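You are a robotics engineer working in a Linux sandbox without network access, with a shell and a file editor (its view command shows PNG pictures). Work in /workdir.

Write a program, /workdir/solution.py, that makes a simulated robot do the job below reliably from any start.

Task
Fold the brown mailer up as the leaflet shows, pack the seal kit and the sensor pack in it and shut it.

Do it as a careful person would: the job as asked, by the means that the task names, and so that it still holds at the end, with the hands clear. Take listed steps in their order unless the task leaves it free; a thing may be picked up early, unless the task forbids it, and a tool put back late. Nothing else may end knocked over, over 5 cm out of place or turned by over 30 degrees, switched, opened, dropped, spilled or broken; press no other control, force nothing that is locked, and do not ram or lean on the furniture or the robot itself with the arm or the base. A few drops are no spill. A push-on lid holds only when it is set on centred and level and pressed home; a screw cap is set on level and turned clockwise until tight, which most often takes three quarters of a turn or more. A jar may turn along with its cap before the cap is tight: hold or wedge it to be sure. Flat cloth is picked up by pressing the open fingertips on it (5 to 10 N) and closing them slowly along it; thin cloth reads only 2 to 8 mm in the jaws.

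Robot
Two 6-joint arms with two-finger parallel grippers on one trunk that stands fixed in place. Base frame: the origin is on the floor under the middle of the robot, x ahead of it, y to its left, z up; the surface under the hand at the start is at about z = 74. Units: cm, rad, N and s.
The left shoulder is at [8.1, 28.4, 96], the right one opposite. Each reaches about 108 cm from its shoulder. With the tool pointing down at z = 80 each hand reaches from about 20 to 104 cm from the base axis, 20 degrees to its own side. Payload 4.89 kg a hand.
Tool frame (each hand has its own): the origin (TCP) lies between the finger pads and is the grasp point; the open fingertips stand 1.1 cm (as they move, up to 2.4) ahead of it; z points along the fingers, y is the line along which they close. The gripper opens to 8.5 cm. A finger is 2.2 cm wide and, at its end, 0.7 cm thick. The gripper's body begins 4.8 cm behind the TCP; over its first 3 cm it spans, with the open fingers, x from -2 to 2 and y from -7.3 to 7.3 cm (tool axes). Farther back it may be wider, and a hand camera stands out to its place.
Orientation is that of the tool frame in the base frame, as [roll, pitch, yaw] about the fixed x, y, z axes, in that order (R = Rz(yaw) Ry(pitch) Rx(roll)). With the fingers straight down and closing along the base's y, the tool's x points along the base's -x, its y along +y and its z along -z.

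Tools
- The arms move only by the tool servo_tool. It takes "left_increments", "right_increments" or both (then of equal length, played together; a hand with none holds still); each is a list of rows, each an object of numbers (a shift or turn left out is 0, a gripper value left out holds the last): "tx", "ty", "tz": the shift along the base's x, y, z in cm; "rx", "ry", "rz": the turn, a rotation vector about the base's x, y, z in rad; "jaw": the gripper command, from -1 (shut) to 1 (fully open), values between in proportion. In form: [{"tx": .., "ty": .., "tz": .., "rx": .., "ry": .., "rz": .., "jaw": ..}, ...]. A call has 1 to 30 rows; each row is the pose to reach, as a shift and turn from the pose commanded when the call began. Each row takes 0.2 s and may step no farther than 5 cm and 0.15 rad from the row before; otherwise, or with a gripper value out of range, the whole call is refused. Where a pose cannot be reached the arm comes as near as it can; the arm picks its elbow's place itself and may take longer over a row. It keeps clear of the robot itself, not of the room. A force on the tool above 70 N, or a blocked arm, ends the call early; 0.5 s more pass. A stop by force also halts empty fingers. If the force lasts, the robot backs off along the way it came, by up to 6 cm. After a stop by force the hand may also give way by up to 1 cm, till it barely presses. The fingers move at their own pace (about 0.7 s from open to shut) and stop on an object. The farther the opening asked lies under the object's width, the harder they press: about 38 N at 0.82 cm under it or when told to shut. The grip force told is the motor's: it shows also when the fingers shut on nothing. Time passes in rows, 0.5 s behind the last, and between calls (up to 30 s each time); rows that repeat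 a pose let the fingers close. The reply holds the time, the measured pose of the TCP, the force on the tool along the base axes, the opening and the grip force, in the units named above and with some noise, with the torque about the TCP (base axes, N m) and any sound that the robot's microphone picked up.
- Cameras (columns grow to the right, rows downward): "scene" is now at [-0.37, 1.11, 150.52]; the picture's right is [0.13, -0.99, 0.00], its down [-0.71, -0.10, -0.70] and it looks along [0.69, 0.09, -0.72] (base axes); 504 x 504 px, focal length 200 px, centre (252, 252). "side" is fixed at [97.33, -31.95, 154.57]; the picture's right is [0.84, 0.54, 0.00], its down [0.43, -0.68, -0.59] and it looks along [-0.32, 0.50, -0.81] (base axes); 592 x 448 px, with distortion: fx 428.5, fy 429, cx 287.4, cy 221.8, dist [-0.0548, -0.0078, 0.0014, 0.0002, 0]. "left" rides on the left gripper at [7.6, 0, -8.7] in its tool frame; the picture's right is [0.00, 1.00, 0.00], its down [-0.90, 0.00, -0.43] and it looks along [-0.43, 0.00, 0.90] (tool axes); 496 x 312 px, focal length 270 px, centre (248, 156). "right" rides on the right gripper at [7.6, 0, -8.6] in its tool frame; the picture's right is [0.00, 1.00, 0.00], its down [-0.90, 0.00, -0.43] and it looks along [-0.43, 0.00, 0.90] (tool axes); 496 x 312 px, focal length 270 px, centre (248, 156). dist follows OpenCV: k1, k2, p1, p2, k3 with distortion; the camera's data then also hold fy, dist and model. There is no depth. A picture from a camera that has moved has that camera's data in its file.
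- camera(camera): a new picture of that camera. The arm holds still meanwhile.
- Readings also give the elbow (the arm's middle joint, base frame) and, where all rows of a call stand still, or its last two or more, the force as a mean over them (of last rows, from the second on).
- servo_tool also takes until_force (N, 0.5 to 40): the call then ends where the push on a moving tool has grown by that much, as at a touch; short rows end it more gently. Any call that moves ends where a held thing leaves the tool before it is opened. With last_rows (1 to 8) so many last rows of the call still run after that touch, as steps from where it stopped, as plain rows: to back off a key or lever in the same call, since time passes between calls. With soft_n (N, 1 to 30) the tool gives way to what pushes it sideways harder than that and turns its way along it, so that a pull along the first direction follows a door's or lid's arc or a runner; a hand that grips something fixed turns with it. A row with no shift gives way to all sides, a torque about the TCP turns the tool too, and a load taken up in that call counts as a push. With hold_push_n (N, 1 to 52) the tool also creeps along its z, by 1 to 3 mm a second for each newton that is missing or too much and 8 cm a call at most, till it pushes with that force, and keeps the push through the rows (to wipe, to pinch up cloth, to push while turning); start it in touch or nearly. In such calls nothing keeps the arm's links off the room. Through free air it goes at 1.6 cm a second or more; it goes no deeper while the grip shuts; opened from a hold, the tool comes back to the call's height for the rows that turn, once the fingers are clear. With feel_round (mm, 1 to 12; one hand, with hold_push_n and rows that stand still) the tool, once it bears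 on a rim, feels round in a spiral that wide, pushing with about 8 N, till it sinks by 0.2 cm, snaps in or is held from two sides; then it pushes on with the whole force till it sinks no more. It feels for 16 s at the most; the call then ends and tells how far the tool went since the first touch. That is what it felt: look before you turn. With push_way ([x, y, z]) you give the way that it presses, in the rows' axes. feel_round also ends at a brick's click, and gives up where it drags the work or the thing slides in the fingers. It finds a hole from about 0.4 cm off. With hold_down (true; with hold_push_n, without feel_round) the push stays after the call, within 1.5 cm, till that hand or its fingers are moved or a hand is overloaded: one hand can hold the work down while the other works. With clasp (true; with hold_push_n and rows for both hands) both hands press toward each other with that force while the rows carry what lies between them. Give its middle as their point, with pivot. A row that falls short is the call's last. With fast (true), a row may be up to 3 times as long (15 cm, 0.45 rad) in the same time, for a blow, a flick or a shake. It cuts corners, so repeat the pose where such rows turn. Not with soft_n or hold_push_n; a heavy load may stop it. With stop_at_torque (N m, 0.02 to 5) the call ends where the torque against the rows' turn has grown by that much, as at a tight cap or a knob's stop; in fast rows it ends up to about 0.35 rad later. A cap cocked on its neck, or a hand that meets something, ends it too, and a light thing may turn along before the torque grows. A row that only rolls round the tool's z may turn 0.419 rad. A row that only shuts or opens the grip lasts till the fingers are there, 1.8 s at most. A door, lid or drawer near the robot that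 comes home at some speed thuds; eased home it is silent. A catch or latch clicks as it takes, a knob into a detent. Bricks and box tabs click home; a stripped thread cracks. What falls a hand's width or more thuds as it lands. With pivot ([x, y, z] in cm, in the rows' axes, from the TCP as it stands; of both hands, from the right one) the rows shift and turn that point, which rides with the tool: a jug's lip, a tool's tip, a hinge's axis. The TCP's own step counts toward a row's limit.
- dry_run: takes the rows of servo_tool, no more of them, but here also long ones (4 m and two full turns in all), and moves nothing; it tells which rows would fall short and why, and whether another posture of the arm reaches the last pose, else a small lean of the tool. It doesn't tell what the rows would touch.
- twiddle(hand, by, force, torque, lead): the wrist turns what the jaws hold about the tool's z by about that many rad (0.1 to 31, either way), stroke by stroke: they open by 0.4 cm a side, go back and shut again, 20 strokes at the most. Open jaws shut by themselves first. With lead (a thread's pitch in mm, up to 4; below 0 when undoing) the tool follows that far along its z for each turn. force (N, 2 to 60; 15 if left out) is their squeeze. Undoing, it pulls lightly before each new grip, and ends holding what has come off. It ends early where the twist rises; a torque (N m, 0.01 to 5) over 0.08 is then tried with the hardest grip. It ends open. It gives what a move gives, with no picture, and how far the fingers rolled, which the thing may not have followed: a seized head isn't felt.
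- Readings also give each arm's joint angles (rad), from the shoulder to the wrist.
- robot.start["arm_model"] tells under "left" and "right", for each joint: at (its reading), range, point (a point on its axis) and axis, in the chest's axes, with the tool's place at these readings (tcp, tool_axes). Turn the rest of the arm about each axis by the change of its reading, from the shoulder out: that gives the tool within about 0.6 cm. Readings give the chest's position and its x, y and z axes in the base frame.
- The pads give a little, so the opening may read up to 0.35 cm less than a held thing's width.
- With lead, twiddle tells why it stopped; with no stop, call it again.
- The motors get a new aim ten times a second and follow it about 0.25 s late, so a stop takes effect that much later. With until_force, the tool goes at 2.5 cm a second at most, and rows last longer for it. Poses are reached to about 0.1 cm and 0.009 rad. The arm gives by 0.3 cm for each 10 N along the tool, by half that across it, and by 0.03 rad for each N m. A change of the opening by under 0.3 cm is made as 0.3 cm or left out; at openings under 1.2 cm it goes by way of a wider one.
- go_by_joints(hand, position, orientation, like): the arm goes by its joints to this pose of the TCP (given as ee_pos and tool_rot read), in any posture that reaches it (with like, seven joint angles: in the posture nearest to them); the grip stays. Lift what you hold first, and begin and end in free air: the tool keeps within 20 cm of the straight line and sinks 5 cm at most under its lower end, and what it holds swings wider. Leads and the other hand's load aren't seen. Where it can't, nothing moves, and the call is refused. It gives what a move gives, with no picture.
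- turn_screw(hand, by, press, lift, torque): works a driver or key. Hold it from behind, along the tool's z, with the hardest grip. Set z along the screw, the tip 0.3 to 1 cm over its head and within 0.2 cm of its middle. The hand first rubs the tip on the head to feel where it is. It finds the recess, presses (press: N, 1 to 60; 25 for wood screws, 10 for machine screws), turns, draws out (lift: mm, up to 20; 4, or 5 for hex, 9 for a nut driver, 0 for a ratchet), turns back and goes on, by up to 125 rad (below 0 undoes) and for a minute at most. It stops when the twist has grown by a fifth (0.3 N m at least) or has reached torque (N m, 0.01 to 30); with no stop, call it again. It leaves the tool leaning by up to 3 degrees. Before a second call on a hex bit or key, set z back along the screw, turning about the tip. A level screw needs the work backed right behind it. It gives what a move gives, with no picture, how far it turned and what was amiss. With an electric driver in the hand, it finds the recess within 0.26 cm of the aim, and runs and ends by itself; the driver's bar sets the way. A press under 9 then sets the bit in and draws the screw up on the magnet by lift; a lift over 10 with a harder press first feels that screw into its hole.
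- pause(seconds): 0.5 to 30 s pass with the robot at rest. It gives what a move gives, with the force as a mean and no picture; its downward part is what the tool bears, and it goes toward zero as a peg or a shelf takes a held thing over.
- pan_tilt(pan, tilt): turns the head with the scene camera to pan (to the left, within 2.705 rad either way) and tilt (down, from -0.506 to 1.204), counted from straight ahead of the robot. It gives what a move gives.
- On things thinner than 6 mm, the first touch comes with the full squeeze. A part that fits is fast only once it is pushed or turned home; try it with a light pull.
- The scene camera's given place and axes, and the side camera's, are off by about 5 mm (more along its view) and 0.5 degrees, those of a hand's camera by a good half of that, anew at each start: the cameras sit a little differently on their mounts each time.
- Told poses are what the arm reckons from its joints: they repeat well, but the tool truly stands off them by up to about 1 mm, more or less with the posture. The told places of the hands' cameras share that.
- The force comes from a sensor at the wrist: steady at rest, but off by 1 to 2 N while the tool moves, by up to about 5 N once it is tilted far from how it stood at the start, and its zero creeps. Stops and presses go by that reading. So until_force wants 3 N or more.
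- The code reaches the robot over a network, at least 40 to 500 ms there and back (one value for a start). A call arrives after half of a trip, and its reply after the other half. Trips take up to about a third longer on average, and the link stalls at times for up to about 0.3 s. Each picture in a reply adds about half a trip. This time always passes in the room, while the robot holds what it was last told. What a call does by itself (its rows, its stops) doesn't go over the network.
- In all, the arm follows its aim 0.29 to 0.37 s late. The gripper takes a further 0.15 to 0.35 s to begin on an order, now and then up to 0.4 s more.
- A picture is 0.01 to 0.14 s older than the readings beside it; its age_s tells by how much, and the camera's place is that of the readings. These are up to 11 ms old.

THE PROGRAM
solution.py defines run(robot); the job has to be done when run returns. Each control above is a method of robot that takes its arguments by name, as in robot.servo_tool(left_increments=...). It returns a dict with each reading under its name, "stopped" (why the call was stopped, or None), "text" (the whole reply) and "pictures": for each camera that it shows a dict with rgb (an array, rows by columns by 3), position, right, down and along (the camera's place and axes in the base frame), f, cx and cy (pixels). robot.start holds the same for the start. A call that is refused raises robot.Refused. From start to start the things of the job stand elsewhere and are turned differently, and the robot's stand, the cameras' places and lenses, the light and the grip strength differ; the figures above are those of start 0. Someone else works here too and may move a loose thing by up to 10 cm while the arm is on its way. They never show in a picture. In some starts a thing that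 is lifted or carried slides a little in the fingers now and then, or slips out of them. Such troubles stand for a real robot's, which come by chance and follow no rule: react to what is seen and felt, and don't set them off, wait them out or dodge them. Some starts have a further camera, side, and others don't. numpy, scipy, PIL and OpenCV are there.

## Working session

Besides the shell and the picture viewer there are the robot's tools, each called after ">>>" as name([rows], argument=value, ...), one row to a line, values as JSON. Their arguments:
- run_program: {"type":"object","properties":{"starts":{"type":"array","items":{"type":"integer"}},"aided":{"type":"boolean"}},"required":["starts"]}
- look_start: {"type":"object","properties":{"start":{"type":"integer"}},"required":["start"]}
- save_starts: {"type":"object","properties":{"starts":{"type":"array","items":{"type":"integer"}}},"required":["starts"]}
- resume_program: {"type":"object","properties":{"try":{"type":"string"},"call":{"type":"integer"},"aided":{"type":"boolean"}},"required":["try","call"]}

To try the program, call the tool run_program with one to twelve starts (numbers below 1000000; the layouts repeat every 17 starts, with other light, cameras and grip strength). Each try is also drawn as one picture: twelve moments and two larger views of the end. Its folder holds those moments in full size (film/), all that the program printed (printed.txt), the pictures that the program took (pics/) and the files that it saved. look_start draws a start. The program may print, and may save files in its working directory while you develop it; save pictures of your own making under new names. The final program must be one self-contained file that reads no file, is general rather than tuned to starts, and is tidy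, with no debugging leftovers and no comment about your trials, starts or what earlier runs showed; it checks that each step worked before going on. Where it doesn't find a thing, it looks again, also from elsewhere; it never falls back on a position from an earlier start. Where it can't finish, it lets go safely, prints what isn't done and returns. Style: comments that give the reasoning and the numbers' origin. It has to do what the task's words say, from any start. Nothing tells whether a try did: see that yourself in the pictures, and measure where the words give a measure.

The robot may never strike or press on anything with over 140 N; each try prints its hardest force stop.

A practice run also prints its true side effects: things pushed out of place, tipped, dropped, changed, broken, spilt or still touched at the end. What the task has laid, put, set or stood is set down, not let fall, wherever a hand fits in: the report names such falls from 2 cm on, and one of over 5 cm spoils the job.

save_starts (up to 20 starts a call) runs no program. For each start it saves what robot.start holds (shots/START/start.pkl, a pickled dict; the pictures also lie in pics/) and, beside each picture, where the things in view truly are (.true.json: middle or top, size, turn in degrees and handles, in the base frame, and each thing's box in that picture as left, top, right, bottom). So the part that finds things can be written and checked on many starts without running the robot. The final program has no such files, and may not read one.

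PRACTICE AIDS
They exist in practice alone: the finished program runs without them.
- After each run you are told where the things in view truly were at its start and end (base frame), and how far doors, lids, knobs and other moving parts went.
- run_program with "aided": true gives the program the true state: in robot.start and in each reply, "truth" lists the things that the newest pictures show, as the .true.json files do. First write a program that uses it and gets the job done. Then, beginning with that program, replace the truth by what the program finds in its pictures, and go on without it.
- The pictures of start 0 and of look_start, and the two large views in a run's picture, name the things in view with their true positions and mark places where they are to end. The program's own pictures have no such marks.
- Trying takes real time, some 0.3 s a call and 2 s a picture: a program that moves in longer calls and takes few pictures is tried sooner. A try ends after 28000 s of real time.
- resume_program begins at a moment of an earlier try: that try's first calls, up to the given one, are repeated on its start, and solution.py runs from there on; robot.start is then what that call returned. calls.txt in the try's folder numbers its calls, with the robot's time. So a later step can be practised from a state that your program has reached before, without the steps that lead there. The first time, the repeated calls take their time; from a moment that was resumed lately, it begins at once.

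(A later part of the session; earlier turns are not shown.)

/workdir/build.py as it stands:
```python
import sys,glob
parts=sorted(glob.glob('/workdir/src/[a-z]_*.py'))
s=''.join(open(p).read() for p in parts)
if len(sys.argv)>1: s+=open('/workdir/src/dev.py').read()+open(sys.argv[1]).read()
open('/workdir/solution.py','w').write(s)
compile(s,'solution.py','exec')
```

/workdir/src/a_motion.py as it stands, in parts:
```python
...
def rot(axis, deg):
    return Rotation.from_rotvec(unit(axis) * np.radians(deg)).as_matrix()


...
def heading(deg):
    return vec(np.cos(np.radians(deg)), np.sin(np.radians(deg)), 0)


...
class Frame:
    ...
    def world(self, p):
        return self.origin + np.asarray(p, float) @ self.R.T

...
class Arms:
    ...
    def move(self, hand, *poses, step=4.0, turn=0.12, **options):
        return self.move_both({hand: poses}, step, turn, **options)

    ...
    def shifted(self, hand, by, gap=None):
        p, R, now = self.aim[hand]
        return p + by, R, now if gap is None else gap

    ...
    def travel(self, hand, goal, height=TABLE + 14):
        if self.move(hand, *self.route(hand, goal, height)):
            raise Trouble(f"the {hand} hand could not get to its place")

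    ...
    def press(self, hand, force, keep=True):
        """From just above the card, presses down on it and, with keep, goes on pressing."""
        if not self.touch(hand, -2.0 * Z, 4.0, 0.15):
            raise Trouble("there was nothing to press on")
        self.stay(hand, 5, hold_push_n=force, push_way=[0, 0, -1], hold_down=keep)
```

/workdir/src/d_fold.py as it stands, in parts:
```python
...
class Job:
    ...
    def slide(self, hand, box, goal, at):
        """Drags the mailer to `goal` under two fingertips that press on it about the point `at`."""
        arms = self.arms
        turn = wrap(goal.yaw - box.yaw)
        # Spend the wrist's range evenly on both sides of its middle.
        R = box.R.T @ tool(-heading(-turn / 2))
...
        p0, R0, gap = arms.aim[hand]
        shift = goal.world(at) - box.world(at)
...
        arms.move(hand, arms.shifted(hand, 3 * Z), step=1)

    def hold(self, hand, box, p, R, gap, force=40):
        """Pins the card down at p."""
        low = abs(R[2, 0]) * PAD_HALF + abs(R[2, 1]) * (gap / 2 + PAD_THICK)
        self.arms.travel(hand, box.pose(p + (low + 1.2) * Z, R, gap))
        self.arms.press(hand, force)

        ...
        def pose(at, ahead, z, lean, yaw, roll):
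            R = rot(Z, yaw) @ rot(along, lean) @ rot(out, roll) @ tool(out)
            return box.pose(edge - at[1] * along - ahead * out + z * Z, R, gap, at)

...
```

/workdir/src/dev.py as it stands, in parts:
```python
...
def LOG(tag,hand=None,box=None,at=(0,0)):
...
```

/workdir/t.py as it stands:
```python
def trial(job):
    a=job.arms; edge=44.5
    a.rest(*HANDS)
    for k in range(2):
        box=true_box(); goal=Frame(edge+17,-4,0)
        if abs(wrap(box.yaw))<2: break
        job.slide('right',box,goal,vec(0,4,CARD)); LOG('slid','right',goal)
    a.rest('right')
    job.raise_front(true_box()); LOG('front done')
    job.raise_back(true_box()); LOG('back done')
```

>>> run_program(starts=[3], aided=true)

```text
start 3: the program crashed; ended at 59 s after 18 calls; force stops 0; side effects: none; picture: runs/015_start3/film.png
truly, at the start (base frame, cm): brown mailer middle [62.1, -1.8, 74.1], turned -99.0 degrees; seal kit middle [66.8, 29.9, 74.8], turned -10.0 degrees; brown mailer inside top [62.5, -1.9, 74.3], turned -99.0 degrees; sensor pack middle [63.5, -27.0, 74.8], turned -110.0 degrees; brown mailer right inner wall middle [59.4, -19.3, 74.1], turned to 0.0 degrees (shut 90.0, open 0.0); brown mailer right wall top middle [59.9, -16.3, 74.1], turned to 0.0 degrees (shut 90.0, open 0.0); brown mailer right front ear middle [52.7, -11.3, 74.1], turned to -0.0 degrees (shut 90.0, open 0.0); brown mailer right outer wall middle [60.3, -13.3, 74.1], turned to -0.0 degrees (shut 90.0, open 0.0); brown mailer left inner wall middle [64.8, 15.7, 74.1], turned to 0.0 degrees (shut 90.0, open 0.0); brown mailer left wall top middle [64.3, 12.7, 74.1], turned to 0.0 degrees (shut 90.0, open 0.0); brown mailer right back ear middle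 [68.2, -13.7, 74.1], turned to 0.0 degrees (shut 90.0, open 0.0); brown mailer left front ear middle [56.0, 10.0, 74.1], turned to -0.0 degrees (shut 90.0, open 0.0); brown mailer left outer wall middle [63.8, 9.7, 74.1], turned to -0.0 degrees (shut 90.0, open 0.0); brown mailer front wall middle [54.2, -0.6, 74.1], turned to 0.0 degrees (shut 90.0, open 0.0); brown mailer right lid wing middle [76.4, -13.8, 74.1], turned to 0.0 degrees (shut 90.0, open 0.0); brown mailer left back ear middle [71.5, 7.6, 74.1], turned to 0.0 degrees (shut 90.0, open 0.0)
truly, at the end (base frame, cm): brown mailer middle [57.8, 0.5, 74.2], turned -97.0 degrees; seal kit middle [66.8, 29.9, 74.8], turned -10.0 degrees; brown mailer inside top [58.2, 0.5, 74.3], turned -97.0 degrees; sensor pack middle [63.5, -27.0, 74.8], turned -110.0 degrees; brown mailer back wall middle [65.8, -0.5, 74.1], turned to -0.0 degrees (shut 90.0, open 0.0); brown mailer left outer wall middle [59.3, 12.0, 74.2], turned to 0.0 degrees (shut 90.0, open 0.0); brown mailer front wall middle [49.9, 1.5, 74.2], turned to 0.0 degrees (shut 90.0, open 0.0); brown mailer left back ear middle [67.0, 10.2, 74.2], turned to 0.0 degrees (shut 90.0, open 0.0); brown mailer left front ear middle [51.4, 12.2, 74.2], turned to 0.0 degrees (shut 90.0, open 0.0); brown mailer left wall top middle [59.7, 15.1, 74.2], turned to 0.0 degrees (shut 90.0, open 0.0); brown mailer left inner wall middle [60.1, 18.1, 74.2], turned to -0.0 degrees (shut 90.0, open 0.0); brown mailer right outer wall middle [56.3, -11.0, 74.2], turned to 0.1 degrees (shut 90.0, open 0.0); brown mailer lid middle [73.5, -1.5, 74.2], turned to 0.0 degrees (shut 90.0, open 0.0); brown mailer right back ear middle [64.2, -11.2, 74.2], turned to 0.0 degrees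 (shut 90.0, open 0.0); brown mailer right front ear middle [48.7, -9.2, 74.2], turned to 0.0 degrees (shut 90.0, open 0.0); brown mailer left lid wing middle [74.8, 8.1, 74.2], turned to 0.0 degrees (shut 90.0, open 0.0)
truly, parts that move: brown mailer right inner wall turns from 90 (shut) to 0 (open) degrees: 0 at the start, 0 to 0 on the way, -0 at the end; brown mailer right wall top turns from 90 (shut) to 0 (open) degrees: 0 at the start, 0 to 0 on the way, -0 at the end; brown mailer right front ear turns from 90 (shut) to 0 (open) degrees: -0 at the start, -0 to -0 on the way, 0 at the end; brown mailer right outer wall turns from 90 (shut) to 0 (open) degrees: -0 at the start, -0 to 0.1 on the way, 0.1 at the end; brown mailer left inner wall turns from 90 (shut) to 0 (open) degrees: 0 at the start, 0 to 0 on the way, -0 at the end; brown mailer left wall top turns from 90 (shut) to 0 (open) degrees: 0 at the start, 0 to 0 on the way, 0 at the end; brown mailer right back ear turns from 90 (shut) to 0 (open) degrees: 0 at the start, 0 to 0 on the way, 0 at the end; brown mailer left front ear turns from 90 (shut) to 0 (open) degrees: -0 at the start, -0 to -0 on the way, 0 at the end
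8 slid r[0.01 4.03 1.63] F[-0.9 -0.2 -0.7] M[-3.3  4.4] -98 
15 slid r[0.09 3.99 2.37] F[-0.5  0.  -0.2] M[-3.7  4.5] -97 
18 SHORT left  row 1 (row 1: joint 6 at its end (1 is at the shoulder); short by 0.4 cm and 0.035 rad)
Traceback (most recent call last):
  File "solution.py", line 359, in run
    try: trial(JOB)
         ~~~~~^^^^^
  File "solution.py", line 369, in trial
    job.raise_front(true_box()); LOG('front done')
    ~~~~~~~~~~~~~~~^^^^^^^^^^^^
  File "solution.py", line 263, in raise_front
    self.hold("left", box, vec(0, 1.0, CARD), tool(Y, Y, 30), 6.0)
    ~~~~~~~~~^^^^^^^^^^^^^^^^^^^^^^^^^^^^^^^^^^^^^^^^^^^^^^^^^^^^^
  File "solution.py", line 219, in hold
    self.arms.travel(hand, box.pose(p + (low + 1.2) * Z, R, gap))
    ~~~~~~~~~~~~~~~~^^^^^^^^^^^^^^^^^^^^^^^^^^^^^^^^^^^^^^^^^^^^^
  File "solution.py", line 174, in travel
    raise Trouble(f"the {hand} hand could not get to its place")
<run_path>.Trouble: the left hand could not get to its place
```

```bash
cd /workdir; python3 - <<'EOF'
s=open('src/d_fold.py').read()
a=s.index("        arms.travel(hand, box.pose(at + 1.5 * Z, R, 7.0))"); b=s.index("    def hold(")
s=s[:a]+'''        arms.travel(hand, box.pose(at + 1.5 * Z, R, 8.3))
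        arms.press(hand, 10, keep=False)
        p0, R0, gap = arms.aim[hand]
        shift = goal.world(at) - box.world(at)
        # Two fingertips cannot twist the card on the spot: its friction on the top acts at twice
        # their radius. While it slides, that friction hardly resists a slow turn, so it is
        # turned while it goes round small circles.
        radius, loops = 2.0, int(np.ceil(abs(turn) / 28)) if abs(turn) > 1 else 0
        path = [(p0 + shift, R0, gap)]
        for f in np.arange(1, 12 * loops + 1) / max(12 * loops, 1):
            path.append((p0 + shift + radius * (heading(360 * loops * f) - X), rot(Z, turn * f) @ R0, gap))
        arms.move(hand, *path, step=1.1, hold_push_n=10, push_way=[0, 0, -1])
        LOG("dragged", hand, goal)
        arms.move(hand, arms.shifted(hand, 3 * Z), step=1)

'''+s[b:]
open('src/d_fold.py','w').write(s)
EOF
python3 build.py t.py
```

```text
(no output)
```

>>> run_program(starts=[3], aided=true)

```text
start 3: the program ran to its end; ended at 195 s after 54 calls; force stops 0; side effects: none; picture: runs/016_start3/film.png
truly, at the start (base frame, cm): brown mailer middle [62.1, -1.8, 74.1], turned -99.0 degrees; seal kit middle [66.8, 29.9, 74.8], turned -10.0 degrees; brown mailer inside top [62.5, -1.9, 74.3], turned -99.0 degrees; sensor pack middle [63.5, -27.0, 74.8], turned -110.0 degrees; brown mailer right inner wall middle [59.4, -19.3, 74.1], turned to 0.0 degrees (shut 90.0, open 0.0); brown mailer right wall top middle [59.9, -16.3, 74.1], turned to 0.0 degrees (shut 90.0, open 0.0); brown mailer right front ear middle [52.7, -11.3, 74.1], turned to -0.0 degrees (shut 90.0, open 0.0); brown mailer right outer wall middle [60.3, -13.3, 74.1], turned to -0.0 degrees (shut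 90.0, open 0.0); brown mailer left inner wall middle [64.8, 15.7, 74.1], turned to 0.0 degrees (shut 90.0, open 0.0); brown mailer left wall top middle [64.3, 12.7, 74.1], turned to 0.0 degrees (shut 90.0, open 0.0); brown mailer right back ear middle [68.2, -13.7, 74.1], turned to 0.0 degrees (shut 90.0, open 0.0); brown mailer left front ear middle [56.0, 10.0, 74.1], turned to -0.0 degrees (shut 90.0, open 0.0); brown mailer left outer wall middle [63.8, 9.7, 74.1], turned to -0.0 degrees (shut 90.0, open 0.0); brown mailer front wall middle [54.2, -0.6, 74.1], turned to 0.0 degrees (shut 90.0, open 0.0); brown mailer right lid wing middle [76.4, -13.8, 74.1], turned to 0.0 degrees (shut 90.0, open 0.0); brown mailer left back ear middle [71.5, 7.6, 74.1], turned to 0.0 degrees (shut 90.0, open 0.0)
truly, at the end (base frame, cm): brown mailer middle [59.5, -1.9, 74.1], turned -37.0 degrees; seal kit middle [66.8, 29.9, 74.8], turned -10.0 degrees; brown mailer inside top [59.7, -1.6, 74.3], turned -37.0 degrees; sensor pack middle [63.5, -27.0, 74.8], turned -110.0 degrees; brown mailer left lid wing middle [61.4, 16.6, 74.2], turned to 0.0 degrees (shut 90.0, open 0.0); brown mailer right front ear middle [63.3, -14.7, 74.2], turned to 0.0 degrees (shut 90.0, open 0.0); brown mailer left back ear middle [55.7, 10.9, 74.2], turned to 0.1 degrees (shut 90.0, open 0.0); brown mailer left inner wall middle [45.4, 8.8, 74.2], turned to 0.0 degrees (shut 90.0, open 0.0); brown mailer front wall middle [54.6, -8.3, 74.2], turned to 0.0 degrees (shut 90.0, open 0.0); brown mailer left wall top middle [47.8, 7.0, 74.2], turned to 0.6 degrees (shut 90.0, open 0.0); brown mailer tuck flap middle [73.6, 16.6, 74.2], turned to 0.0 degrees (shut 90.0, open 0.0); brown mailer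 left outer wall middle [50.3, 5.1, 74.2], turned to 0.0 degrees (shut 90.0, open 0.0); brown mailer lid middle [69.1, 10.7, 74.2], turned to 0.2 degrees (shut 90.0, open 0.0); brown mailer right wall top middle [71.1, -10.8, 74.2], turned to -0.0 degrees (shut 90.0, open 0.0); brown mailer right outer wall middle [68.7, -9.0, 74.2], turned to 0.2 degrees (shut 90.0, open 0.0); brown mailer right inner wall middle [73.5, -12.7, 74.2], turned to -0.0 degrees (shut 90.0, open 0.0)
truly, parts that move: brown mailer right inner wall turns from 90 (shut) to 0 (open) degrees: 0 at the start, 0 to 0 on the way, -0 at the end; brown mailer right wall top turns from 90 (shut) to 0 (open) degrees: 0 at the start, 0 to 0 on the way, -0 at the end; brown mailer right front ear turns from 90 (shut) to 0 (open) degrees: -0 at the start, -0 to -0 on the way, 0 at the end; brown mailer right outer wall turns from 90 (shut) to 0 (open) degrees: -0 at the start, -0 to 0.2 on the way, 0.2 at the end; brown mailer left inner wall turns from 90 (shut) to 0 (open) degrees: 0 at the start, 0 to 0 on the way, 0 at the end; brown mailer left wall top turns from 90 (shut) to 0 (open) degrees: 0 at the start, 0 to 0.6 on the way, 0.6 at the end; brown mailer right back ear turns from 90 (shut) to 0 (open) degrees: 0 at the start, 0 to 0.1 on the way, 0.1 at the end; brown mailer left front ear turns from 90 (shut) to 0 (open) degrees: -0 at the start, -0 to 0.1 on the way, 0.1 at the end
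5 dragged r[3.07 2.57 0.33] F[-1.3  1.1  2.2] M[-1.   3.2] -98 
6 slid r[3.09 2.47 3.19] F[-0.7  0.1 -0.2] M[-1.   3.2] -98 
11 dragged r[-0.03  3.97  0.23] F[-2.7 -3.2 10. ] M[-2.3  1.8] -37 
12 slid r[-0.13  4.06  2.91] F[-1.3 -1.1 -0.3] M[-2.3  1.8] -37 
16 hold l[0.12 1.   0.8 ] F[-3.7 -4.4 38.7] M[0. 0.] 0 
18 table r[  2.67 -11.72   0.08] F[-0.3  0.1  0.4] M[0.1 0.1] 0 
20 edge r[  2.88 -11.46   0.05] F[-0.7  0.9  1.8] M[0.1 0.1] 0 
21 push r[  2.83 -10.85   0.02] F[-0.3 -2.   1.6] M[0.1 0.1] 0 
22 lift r[  2.91 -10.33   1.08] F[-0.3 -2.1  0.2] M[0.1 0.1] 0 
23 second r[ -2.93 -10.63   0.2 ] F[ 0.7 -7.7 -0.4] M[0.  0.1] 0 
24 ramp r[-2.86 -9.24  1.73] F[-0.6 -0.7  2.4] M[0.1 0.3] 0 
25 130 r[ 0.03 -3.49  3.07] F[-1.4 -1.2  1.1] M[0.1 0.3] 0 
26 137 r[-0.01 -3.08  2.78] F[-1.1 -0.8  1.6] M[0.1 0.3] 0 
27 143 r[-0.01 -2.8   2.39] F[-1.2 -0.5  1.7] M[0.1 0.3] 0 
28 149 r[ 0.01 -2.5   2.09] F[-1.3 -0.3  1.8] M[0.1 0.3] 0 
30 back r[-0.03 -8.35  3.21] F[-0.5 -0.7  1.8] M[0.1 0.3] -1 
32 front done M[59.5, -2.0, 74.1] -38.0 
35 hold r[-11.52  -1.46   0.88] F[ 3.3 -8.4 45.5] M[0. 0.] -0 
37 table l[-4.87 26.72  0.1 ] F[-0.2 -1.4  1.8] M[0. 0.] -0 
39 edge l[-4.82 26.75  0.09] F[-0.4 -1.7  1.5] M[0. 0.] -0 
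40 push l[-4.83 26.41  0.08] F[0.2 1.5 2.7] M[0. 0.] 1 
41 lift l[-4.88 25.67  0.96] F[ 0.2  0.2 -0.6] M[0. 0.] 1 
42 second l[ 0.86 25.9   0.25] F[-1.   3.7  0. ] M[0. 0.] -0 
43 ramp l[ 0.84 24.58  1.73] F[0.8 1.4 0.1] M[0. 0.] -0 
44 45 l[-1.99 19.6  11.82] F[ 1.   1.9 -0.4] M[-0.1  0.1] 1 
45 85 l[-2.04  6.65  3.81] F[ 0.1  0.3 -0.1] M[-0.1  0.1] 1 
46 130 l[-1.98  3.64  3.52] F[-0.9 -0.8 -0.3] M[-0.1  0.1] 1 
47 137 l[-1.98  3.27  3.18] F[ 0.5 -0.9 -1. ] M[-0.1  0.1] 1 
48 143 l[-1.99  2.95  2.83] F[-0.2  0.5  0.1] M[-0.1  0.1] 1 
49 149 l[-2.    2.65  2.41] F[-0.6 -0.4 -0.1] M[-0.1  0.1] 1 
52 back l[-1.95 14.32  3.95] F[1.2 0.1 0. ] M[-0.1  0.1] 1 
54 back done M[59.5, -1.9, 74.1] -37.0
```

```bash
cd /workdir && ls && cat src/a_motion.py
```

```text
build.py
geo.py
gview.py
kin.py
lib0.py
my
pics
rect.py
runs
shots
solution.py
src
start0
t.py
import cv2
import numpy as np
from scipy.spatial.transform import Rotation

HANDS = ("left", "right")
X, Y, Z = np.eye(3)
TABLE = 74.0        # the top's height, as given
CARD = 0.28         # the board's thickness
PAD_HALF = 1.1      # half a finger's width
PAD_THICK = 0.7     # a finger's thickness at its end


class Trouble(Exception):
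    """A step failed in a way that another attempt will not cure."""


def vec(*v):
    return np.array(v, float)


def unit(v):
    v = np.asarray(v, float)
    return v / np.linalg.norm(v)


def rot(axis, deg):
    return Rotation.from_rotvec(unit(axis) * np.radians(deg)).as_matrix()


def rotvec(R):
    return Rotation.from_matrix(R).as_rotvec()


def wrap(deg):
    return (deg + 180.0) % 360.0 - 180.0


def heading(deg):
    return vec(np.cos(np.radians(deg)), np.sin(np.radians(deg)), 0)


def tool(camera, lean=X, deg=0.0):
    """Fingers down with the hand camera toward `camera`, then the wrist leant toward `lean`."""
    x = unit(camera)
    return rot(np.cross(Z, lean), deg) @ np.column_stack([x, np.cross(-Z, x), -Z])


def tip_ahead(gap):
    """How far the fingertips stand ahead of the TCP: they swing on links as they close."""
    return float(np.interp(gap, [0, 2.1, 4.3, 6.4, 8.5], [2.4, 2.37, 2.15, 1.75, 1.1]))


def split_turn(R):
    """An orientation as a lean (rotation vector) after a spin (deg) from 'camera toward the robot'."""
    axis = np.cross(-Z, R[:, 2])
    lean = axis / max(np.linalg.norm(axis), 1e-9) * np.arccos(np.clip(-R[2, 2], -1, 1))
    x = Rotation.from_rotvec(-lean).apply(R[:, 0])
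    return lean, np.degrees(np.arctan2(-x[1], -x[0]))


def join_turn(lean, spin):
    return Rotation.from_rotvec(lean).as_matrix() @ tool(-heading(spin))


class Frame:
    """A frame lying on the table. It turns fingertip poses into TCP poses (position, axes, gap)."""

    def __init__(self, x=0.0, y=0.0, yaw=0.0):
        self.origin, self.yaw, self.R = vec(x, y, TABLE), yaw, rot(Z, yaw)

    def world(self, p):
        return self.origin + np.asarray(p, float) @ self.R.T

    def local(self, p):
        return (np.asarray(p, float) - self.origin) @ self.R

    def pose(self, p, R, gap=0.0, at=(0.0, 0.0)):
        """The pose that puts the point `at` (tool x, y) of the fingertips' end plane on p."""
        return self.world(p - R @ vec(*at, tip_ahead(gap))), self.R @ R, gap


class Arms:
    """Both arms, commanded by absolute poses."""

    def __init__(self, robot):
        self.robot = robot
        self.reply = robot.start
        self.aim = {h: (*self.measured(h), self.gap(h)) for h in HANDS}

    def measured(self, hand):
        return (np.array(self.reply[hand + "_ee_pos"], float),
                Rotation.from_euler("xyz", self.reply[hand + "_tool_rot"]).as_matrix())

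    def gap(self, hand):
        return float(np.clip(self.reply[hand + "_finger_gap"], 0, 8.5))

    def force(self, hand):
        return np.array(self.reply.get(hand + "_mean force", self.reply[hand + "_contact_force"]), float)

    def tip(self, hand, at=(0.0, 0.0)):
        p, R = self.measured(hand)
        return p + R @ vec(*at, tip_ahead(self.gap(hand)))

    def rows(self, hand, poses, step, turn):
        """Poses joined by straight lines, in rows of at most `step` cm and `turn` rad."""
        p0, R0, gap0 = self.aim[hand]
        out = []
        for p, R, gap in poses:
            w = rotvec(R @ R0.T)
            n = int(max(1, np.ceil(np.linalg.norm(p - p0) / step), np.ceil(np.linalg.norm(w) / turn)))
            for f in np.arange(1, n + 1) / n:
                out.append((p0 + f * (p - p0), Rotation.from_rotvec(f * w).as_matrix() @ R0, gap))
            p0, R0, gap0 = p, R, gap
        return out

    def increments(self, hand, rows):
        p0, R0, _ = self.aim[hand]
        keys = ("tx", "ty", "tz", "rx", "ry", "rz", "jaw")
        return [dict(zip(keys, map(float, [*(p - p0), *rotvec(R @ R0.T), np.clip(gap / 4.25 - 1, -1, 1)])))
                for p, R, gap in rows]

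    def move(self, hand, *poses, step=4.0, turn=0.12, **options):
        return self.move_both({hand: poses}, step, turn, **options)

    def move_both(self, paths, step=4.0, turn=0.12, **options):
        """Runs the paths. Returns None, 'touch' (until_force was met), 'short' or 'stopped'."""
        todo = {h: self.rows(h, poses, step, turn) for h, poses in paths.items()}
        for _ in range(60):
            n = min(30, max(len(rows) for rows in todo.values()))
            now = {h: (rows + rows[-1:] * n)[:n] for h, rows in todo.items()}
            self.reply = self.robot.servo_tool(
                **{h + "_increments": self.increments(h, rows) for h, rows in now.items()}, **options)
            why = self.reply["stopped"] or ""
            short = any("out of reach" in key for key in self.reply)
            exact = not (why or short or "hold_push_n" in options)
            for h, rows in now.items():
                self.aim[h] = rows[-1] if exact else (*self.measured(h), rows[-1][2])
            if "held thing" in why and not options:
                # Card that lay against both fingers counts as held, so its leaving ends a call.
                n = int(why.split("row ")[1].split()[0].strip(":,")) - 1
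                todo = {h: self.rows(h, rows[n:] or rows[-1:], step, turn) for h, rows in todo.items()}
                continue
            if why:
                return "touch" if "as much as was asked" in why else "stopped"
            if short:
                return "short"
            if all(len(rows) <= n for rows in todo.values()):
                return None
            todo = {h: rows[n:] or rows[-1:] for h, rows in todo.items()}
        return "stopped"

    def shifted(self, hand, by, gap=None):
        p, R, now = self.aim[hand]
        return p + by, R, now if gap is None else gap

    def stay(self, hand, rows=3, gap=None, **options):
        return self.move(hand, *[self.shifted(hand, 0, gap)] * rows, **options)

    def wait(self, seconds):
        self.reply = self.robot.pause(seconds=seconds)

    def route(self, hand, goal, height):
        """Up to `height`, across, and down. The spin never passes the last joint's end stop."""
        (p0, R0, gap0), (p1, R1, gap1) = self.aim[hand], goal
        a, b = vec(*p0[:2], max(p0[2], height)), vec(*p1[:2], max(p1[2], height))
        (lean0, spin0), (lean1, spin1) = split_turn(R0), split_turn(R1)
        n = int(1 + (abs(spin1 - spin0) + np.degrees(np.linalg.norm(lean1 - lean0))) // 20)
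        across = [(a + f * (b - a), join_turn(lean0 + f * (lean1 - lean0), spin0 + f * (spin1 - spin0)), gap1)
                  for f in np.arange(1, n + 1) / n]
        return [(a, R0, gap0)] + across + [goal]

    def travel(self, hand, goal, height=TABLE + 14):
        if self.move(hand, *self.route(hand, goal, height)):
            raise Trouble(f"the {hand} hand could not get to its place")

    def rest_pose(self, hand):
        return vec(52, 34 if hand == "left" else -34, TABLE + 30), tool(-X), self.aim[hand][2]

    def rest(self, *hands, height=TABLE + 14):
        """Out of the way of the other hand and of the head camera's view."""
        self.move_both({h: self.route(h, self.rest_pose(h), height) for h in hands})

    def touch(self, hand, way, force=3.0, step=0.1):
        """Creeps along `way` (cm, base axes) till it touches; tells whether it did."""
        return self.move(hand, self.shifted(hand, way), step=step, until_force=force) == "touch"

    def press(self, hand, force, keep=True):
        """From just above the card, presses down on it and, with keep, goes on pressing."""
        if not self.touch(hand, -2.0 * Z, 4.0, 0.15):
            raise Trouble("there was nothing to press on")
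        self.stay(hand, 5, hold_push_n=force, push_way=[0, 0, -1], hold_down=keep)
```

```bash
cd /workdir && cat src/d_fold.py && cat src/dev.py && cat t.py && cat build.py && cat geo.py && cat rect.py
```

```text
# The blank, in the mailer's frame: x along its length, y toward the lid, origin mid-base.
HALF_X, HALF_Y, WALL = 8.8, 5.25, 5.45
LID, FLAP = 10.2, 4.85


class Job:
    def __init__(self, robot):
        self.arms = Arms(robot)

    def slide(self, hand, box, goal, at):
        """Drags the mailer to `goal` under two fingertips that press on it about the point `at`."""
        arms = self.arms
        turn = wrap(goal.yaw - box.yaw)
        # Spend the wrist's range evenly on both sides of its middle.
        R = box.R.T @ tool(-heading(-turn / 2))
        arms.travel(hand, box.pose(at + 1.5 * Z, R, 8.3))
        arms.press(hand, 10, keep=False)
        p0, R0, gap = arms.aim[hand]
        shift = goal.world(at) - box.world(at)
        # Two fingertips cannot twist the card on the spot: its friction on the top acts at twice
        # their radius. While it slides, that friction hardly resists a slow turn, so it is
        # turned while it goes round small circles.
        radius, loops = 2.0, int(np.ceil(abs(turn) / 28)) if abs(turn) > 1 else 0
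        path = [(p0 + shift, R0, gap)]
        for f in np.arange(1, 12 * loops + 1) / max(12 * loops, 1):
            path.append((p0 + shift + radius * (heading(360 * loops * f) - X), rot(Z, turn * f) @ R0, gap))
        arms.move(hand, *path, step=1.1, hold_push_n=10, push_way=[0, 0, -1])
        LOG("dragged", hand, goal)
        arms.move(hand, arms.shifted(hand, 3 * Z), step=1)

    def hold(self, hand, box, p, R, gap, force=40):
        """Pins the card down at p."""
        low = abs(R[2, 0]) * PAD_HALF + abs(R[2, 1]) * (gap / 2 + PAD_THICK)
        self.arms.travel(hand, box.pose(p + (low + 1.2) * Z, R, gap))
        self.arms.press(hand, force)

    def get_under(self, hand, box, edge, out, length, gap, push):
        """Gets both fingertips under the free edge of a flat panel."""
        arms = self.arms
        along = np.cross(Z, out)
        span = gap + 2 * PAD_THICK
        first, second = (-PAD_HALF, -span / 2), (-PAD_HALF, span / 2)
        lift = 1.0
        roll = np.degrees(np.arcsin((lift - 0.2) / span))
        skew = np.degrees(np.arctan(0.35 / span))

        def pose(at, ahead, z, lean, yaw, roll):
            R = rot(Z, yaw) @ rot(along, lean) @ rot(out, roll) @ tool(out)
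            return box.pose(edge - at[1] * along - ahead * out + z * Z, R, gap, at)

        def ahead(at):
            return float((edge - box.local(arms.tip(hand, at))) @ out)

        inward = box.R @ -out
        pushing = dict(hold_push_n=push, push_way=list(inward))
        arms.travel(hand, pose(first, -1.0, 0.6, 0, skew, 0))
        arms.touch(hand, -1.2 * Z)
        z = box.local(arms.tip(hand, first))[2]
        LOG("table", hand, box, first)
        arms.move(hand, pose(first, -1.0, z - 0.03, 0, skew, 0))
        arms.touch(hand, 2.0 * inward, 3.0)
        LOG("edge", hand, box, first)
        arms.stay(hand, 4, **pushing)
        LOG("push", hand, box, first)
        a = ahead(first)
        arms.move(hand, pose(first, a, z + lift, 0, skew, roll), step=0.12, turn=0.04, **pushing)
        LOG("lift", hand, box, first)
        a = ahead(first)
        arms.move(hand, pose(first, a, z + lift, 0, 0, roll), pose(second, a, z + 0.2, 0, -skew, roll), turn=0.03)
        LOG("second", hand, box, second)
        low = lambda lean: z + 0.15 + 2 * PAD_HALF * np.sin(np.radians(lean))
        arms.move(hand, pose(second, a + 0.3, low(15), 15, -skew, roll / 2), pose(second, a + 0.7, low(30), 30, -skew / 2, 0),
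                  pose(second, a + 1.1, low(42), 42, 0, 0), turn=0.06)
        LOG("ramp", hand, box, second)

    def raise_front(self, box):
        arms, hand = self.arms, "right"
        self.hold("left", box, vec(0, 1.0, CARD), tool(Y, Y, 30), 6.0)
        LOG("hold", "left", box)
        self.get_under(hand, box, vec(0, -HALF_Y - WALL, 0), -Y, WALL, 4.3, 9)
        arc = lambda deg: self.on_arc(box, vec(0, -HALF_Y, CARD / 2), -Y, deg, 4.4, np.interp(deg, [50, 140], [42, 25]), 4.3)
        arms.move(hand, *[arc(d) for d in range(25, 131, 7)], step=0.6)
        LOG("130", hand, box)
        for d in (137, 143, 149):
            arms.move(hand, arc(d), step=0.2)
            LOG(d, hand, box)
        arms.wait(20)
        arms.move(hand, *[arc(d) for d in range(140, 59, -10)], step=0.8)
        LOG("back", hand, box)
        arms.rest(*HANDS)

    @staticmethod
    def on_arc(box, hinge, out, deg, radius, lean, gap):
        """The fingers' leading corner on the outer face of a panel that stands at `deg`."""
        a = np.radians(deg)
        up, normal = np.cos(a) * out + np.sin(a) * Z, np.sin(a) * out - np.cos(a) * Z
        return box.pose(hinge + radius * up + CARD / 2 * normal, tool(out, out, lean), gap, (-PAD_HALF, 0))

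    def raise_back(self, box):
        arms, hand = self.arms, "left"
        self.hold("right", box, vec(-11.5, -1.6, CARD), tool(-X, -X, 35), 3.6, 45)
        LOG("hold", "right", box)
        reach = WALL + LID + FLAP
        x = -2.0
        self.get_under(hand, box, vec(x, HALF_Y + reach, 0), Y, reach, 4.3, 5)

        def arc(deg):
            radius = np.interp(deg, [45, 85], [reach - 1.8, 4.4])
            lean = np.interp(deg, [10, 45, 60, 125], [42, 60, 60, 5])
            return self.on_arc(box, vec(x, HALF_Y, CARD / 2), Y, deg, radius, lean, 4.3)
        for lo, hi in ((8, 45), (45, 85), (85, 130)):
            arms.move(hand, *[arc(d) for d in np.arange(lo, hi + 1, 5)], step=1.0)
            LOG(hi, hand, box)
        for d in (137, 143, 149):
            arms.move(hand, arc(d), step=0.2)
            LOG(d, hand, box)
        arms.wait(20)
        arms.move(hand, *[arc(d) for d in range(140, 84, -10)], step=0.8)
        arms.move(hand, arms.shifted(hand, box.R @ (8 * Y)))
        LOG("back", hand, box)
        arms.rest(*HANDS)

import pickle
np.set_printoptions(suppress=True,linewidth=200)
SHORT={'front wall':'F','back wall':'B','lid':'Lid','tuck flap':'T'}
for a_,b_ in (('left','l'),('right','r')):
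    SHORT.update({a_+' front ear':b_+'fe',a_+' back ear':b_+'be',a_+' outer wall':b_+'O',a_+' wall top':b_+'W',a_+' inner wall':b_+'I',a_+' lid wing':b_+'G'})
ORDER=['F','B','Lid','T','lG','rG','lfe','lbe','lO','lW','lI','rfe','rbe','rO','rW','rI']
class Spy:
    def __init__(s,robot): s.r=robot; s.start=robot.start; s.Refused=robot.Refused; s.n=0; s.last=robot.start; s.truth={}; s.fresh=set(); s.note(robot.start); s.joints=[]
    def note(s,r):
        if 'truth' in r:
            s.fresh=set()
            for t in r['truth']:
                k=SHORT.get(t['name'][13:],t['name']); s.truth[k]=t; s.fresh.add(k)
    def __getattr__(s,name):
        def f(**kw):
            r=getattr(s.r,name)(**kw)
            if name=='dry_run': return r
            s.n+=1; s.note(r)
            if 'left_ee_pos' in r:
                s.last=r; s.joints.append((s.n,r['left_joint angles'],r['right_joint angles'],r['left_finger_gap'],r['right_finger_gap']))
            if r.get('stopped') and 'as much as' not in r['stopped'] and 'held thing' not in r['stopped']: print(s.n,'STOP',r['stopped'][:130])
            for k,v in r.items():
                if 'out of reach' in k: print(s.n,'SHORT',k[:5],v[:110])
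                if 'sound' in k or 'heard' in k or 'micro' in k: print(s.n,k,v)
            return r
        return f
SPY=None; JOB=None
def true_box():
    t=SPY.truth['brown mailer']; m=Frame(t['centre'][0],t['centre'][1],t['yaw'])
    # the told yaw is whole degrees: refine it from the hinges' places
    loc={'lO':(-8.8,0),'rO':(8.8,0),'F':(0,-5.25),'B':(0,5.25)}
    num=den=0
    for k,p in loc.items():
        if k in SPY.fresh:
            q=m.local(SPY.truth[k]['pivot'])[:2]; num+=p[0]*q[1]-p[1]*q[0]; den+=p[0]**2+p[1]**2
    if den: m=Frame(*m.origin[:2],m.yaw+np.clip(np.degrees(num/den),-.5,.5))
    return m
def LOG(tag,hand=None,box=None,at=(0,0)):
    s=f'{SPY.n} {tag}'
    if hand:
        a=JOB.arms; s+=f" {hand[0]}{box.local(a.tip(hand,at)).round(2)} F{(np.array(a.reply[hand+'_contact_force'])@box.R).round(1)}"
    T=SPY.truth
    if 'brown mailer' in T:
        t=T['brown mailer']
        s+=f" M{box.local(t['centre'])[:2].round(1)} {wrap(t['yaw']-box.yaw):.0f}" if box else f" M{t['centre']} {t['yaw']}"
        if t['tilt']: s+=f" tilt{t['tilt']}"
        s+=' '+' '.join(f"{k}{T[k]['now']:.0f}"+('' if k in SPY.fresh else '?') for k in ORDER if k in T and abs(T[k]['now'])>=1.5)
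    print(s)
def run(robot):
    global SPY,JOB
    SPY=Spy(robot); JOB=Job(SPY)
    try: trial(JOB)
    finally: pickle.dump(SPY.joints,open('joints.pkl','wb'))
def trial(job):
    a=job.arms; edge=44.5
    a.rest(*HANDS)
    for k in range(2):
        box=true_box(); goal=Frame(edge+17,-4,0)
        if abs(wrap(box.yaw))<2: break
        job.slide('right',box,goal,vec(0,4,CARD)); LOG('slid','right',goal)
    a.rest('right')
    job.raise_front(true_box()); LOG('front done')
    job.raise_back(true_box()); LOG('back done')
import sys,glob
parts=sorted(glob.glob('/workdir/src/[a-z]_*.py'))
s=''.join(open(p).read() for p in parts)
if len(sys.argv)>1: s+=open('/workdir/src/dev.py').read()+open(sys.argv[1]).read()
open('/workdir/solution.py','w').write(s)
compile(s,'solution.py','exec')
import numpy as np, cv2, pickle, json, glob
def ray(c,u,v):
    fy=c.get('fy',c['f'])
    if 'dist' in c:
        K=np.array([[c['f'],0,c['cx']],[0,fy,c['cy']],[0,0,1.]])
        x,y=cv2.undistortPoints(np.array([[[u,v]]],float),K,np.array(c['dist'],float))[0,0]
    else: x,y=(u-c['cx'])/c['f'],(v-c['cy'])/fy
    d=np.array(c['along'])+x*np.array(c['right'])+y*np.array(c['down'])
    return np.array(c['position'],float),d/np.linalg.norm(d)
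def onz(c,u,v,z):
    o,d=ray(c,u,v); return o+d*(z-o[2])/d[2]
def tri(*rays):
    A=np.zeros((3,3));b=np.zeros(3)
    for o,d in rays:
        M=np.eye(3)-np.outer(d,d);A+=M;b+=M@o
    return np.linalg.solve(A,b)
def proj(c,P):
    P=np.asarray(P,float)-np.array(c['position'])
    z=P@np.array(c['along']);x=P@np.array(c['right'])/z;y=P@np.array(c['down'])/z
    if 'dist' in c:
        k1,k2,p1,p2,k3=c['dist'];r2=x*x+y*y;g=1+k1*r2+k2*r2*r2+k3*r2**3
        x,y=x*g+2*p1*x*y+p2*(r2+2*x*x),y*g+p1*(r2+2*y*y)+2*p2*x*y
    return np.stack([c['cx']+c['f']*x,c['cy']+c.get('fy',c['f'])*y],-1)
def start(i): return pickle.load(open(f'/workdir/shots/{i}/start.pkl','rb'))
def truth(i):
    th={}
    for f in glob.glob(f'/workdir/shots/{i}/pics/*.true.json'):
        for t in json.load(open(f))['things']: th[t['name']]=t
    return th
from geo import *
def rect(c,cx,cy,yaw,x0,x1,y0,y1,s,z=74.3):
    X,Y=np.meshgrid(np.arange(x0,x1,1/s),np.arange(y1,y0,-1/s))
    a=np.radians(yaw)
    P=np.stack([cx+np.cos(a)*X-np.sin(a)*Y,cy+np.sin(a)*X+np.cos(a)*Y,0*X+z],-1)
    uv=proj(c,P).astype(np.float32)-0.5
    return cv2.remap(c['rgb'],uv[...,0],uv[...,1],cv2.INTER_CUBIC)
def grid(im,x0,x1,y0,y1,s,step=2):
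    im=im.copy()
    for x in range(int(np.ceil(x0)),int(x1)+1):
        for y in range(int(np.ceil(y0)),int(y1)+1):
            cv2.circle(im,(int((x-x0)*s),int((y1-y)*s)),2 if x%5==0 and y%5==0 else 1,(255,0,0) if x%5==0 or y%5==0 else (0,0,255),-1)
        if x%step==0: cv2.putText(im,str(x),(int((x-x0)*s)-8,12),0,0.45,(255,255,0),1)
    for y in range(int(np.ceil(y0)),int(y1)+1):
        if y%step==0: cv2.putText(im,str(y),(0,int((y1-y)*s)+4),0,0.45,(255,255,0),1)
    return im
```

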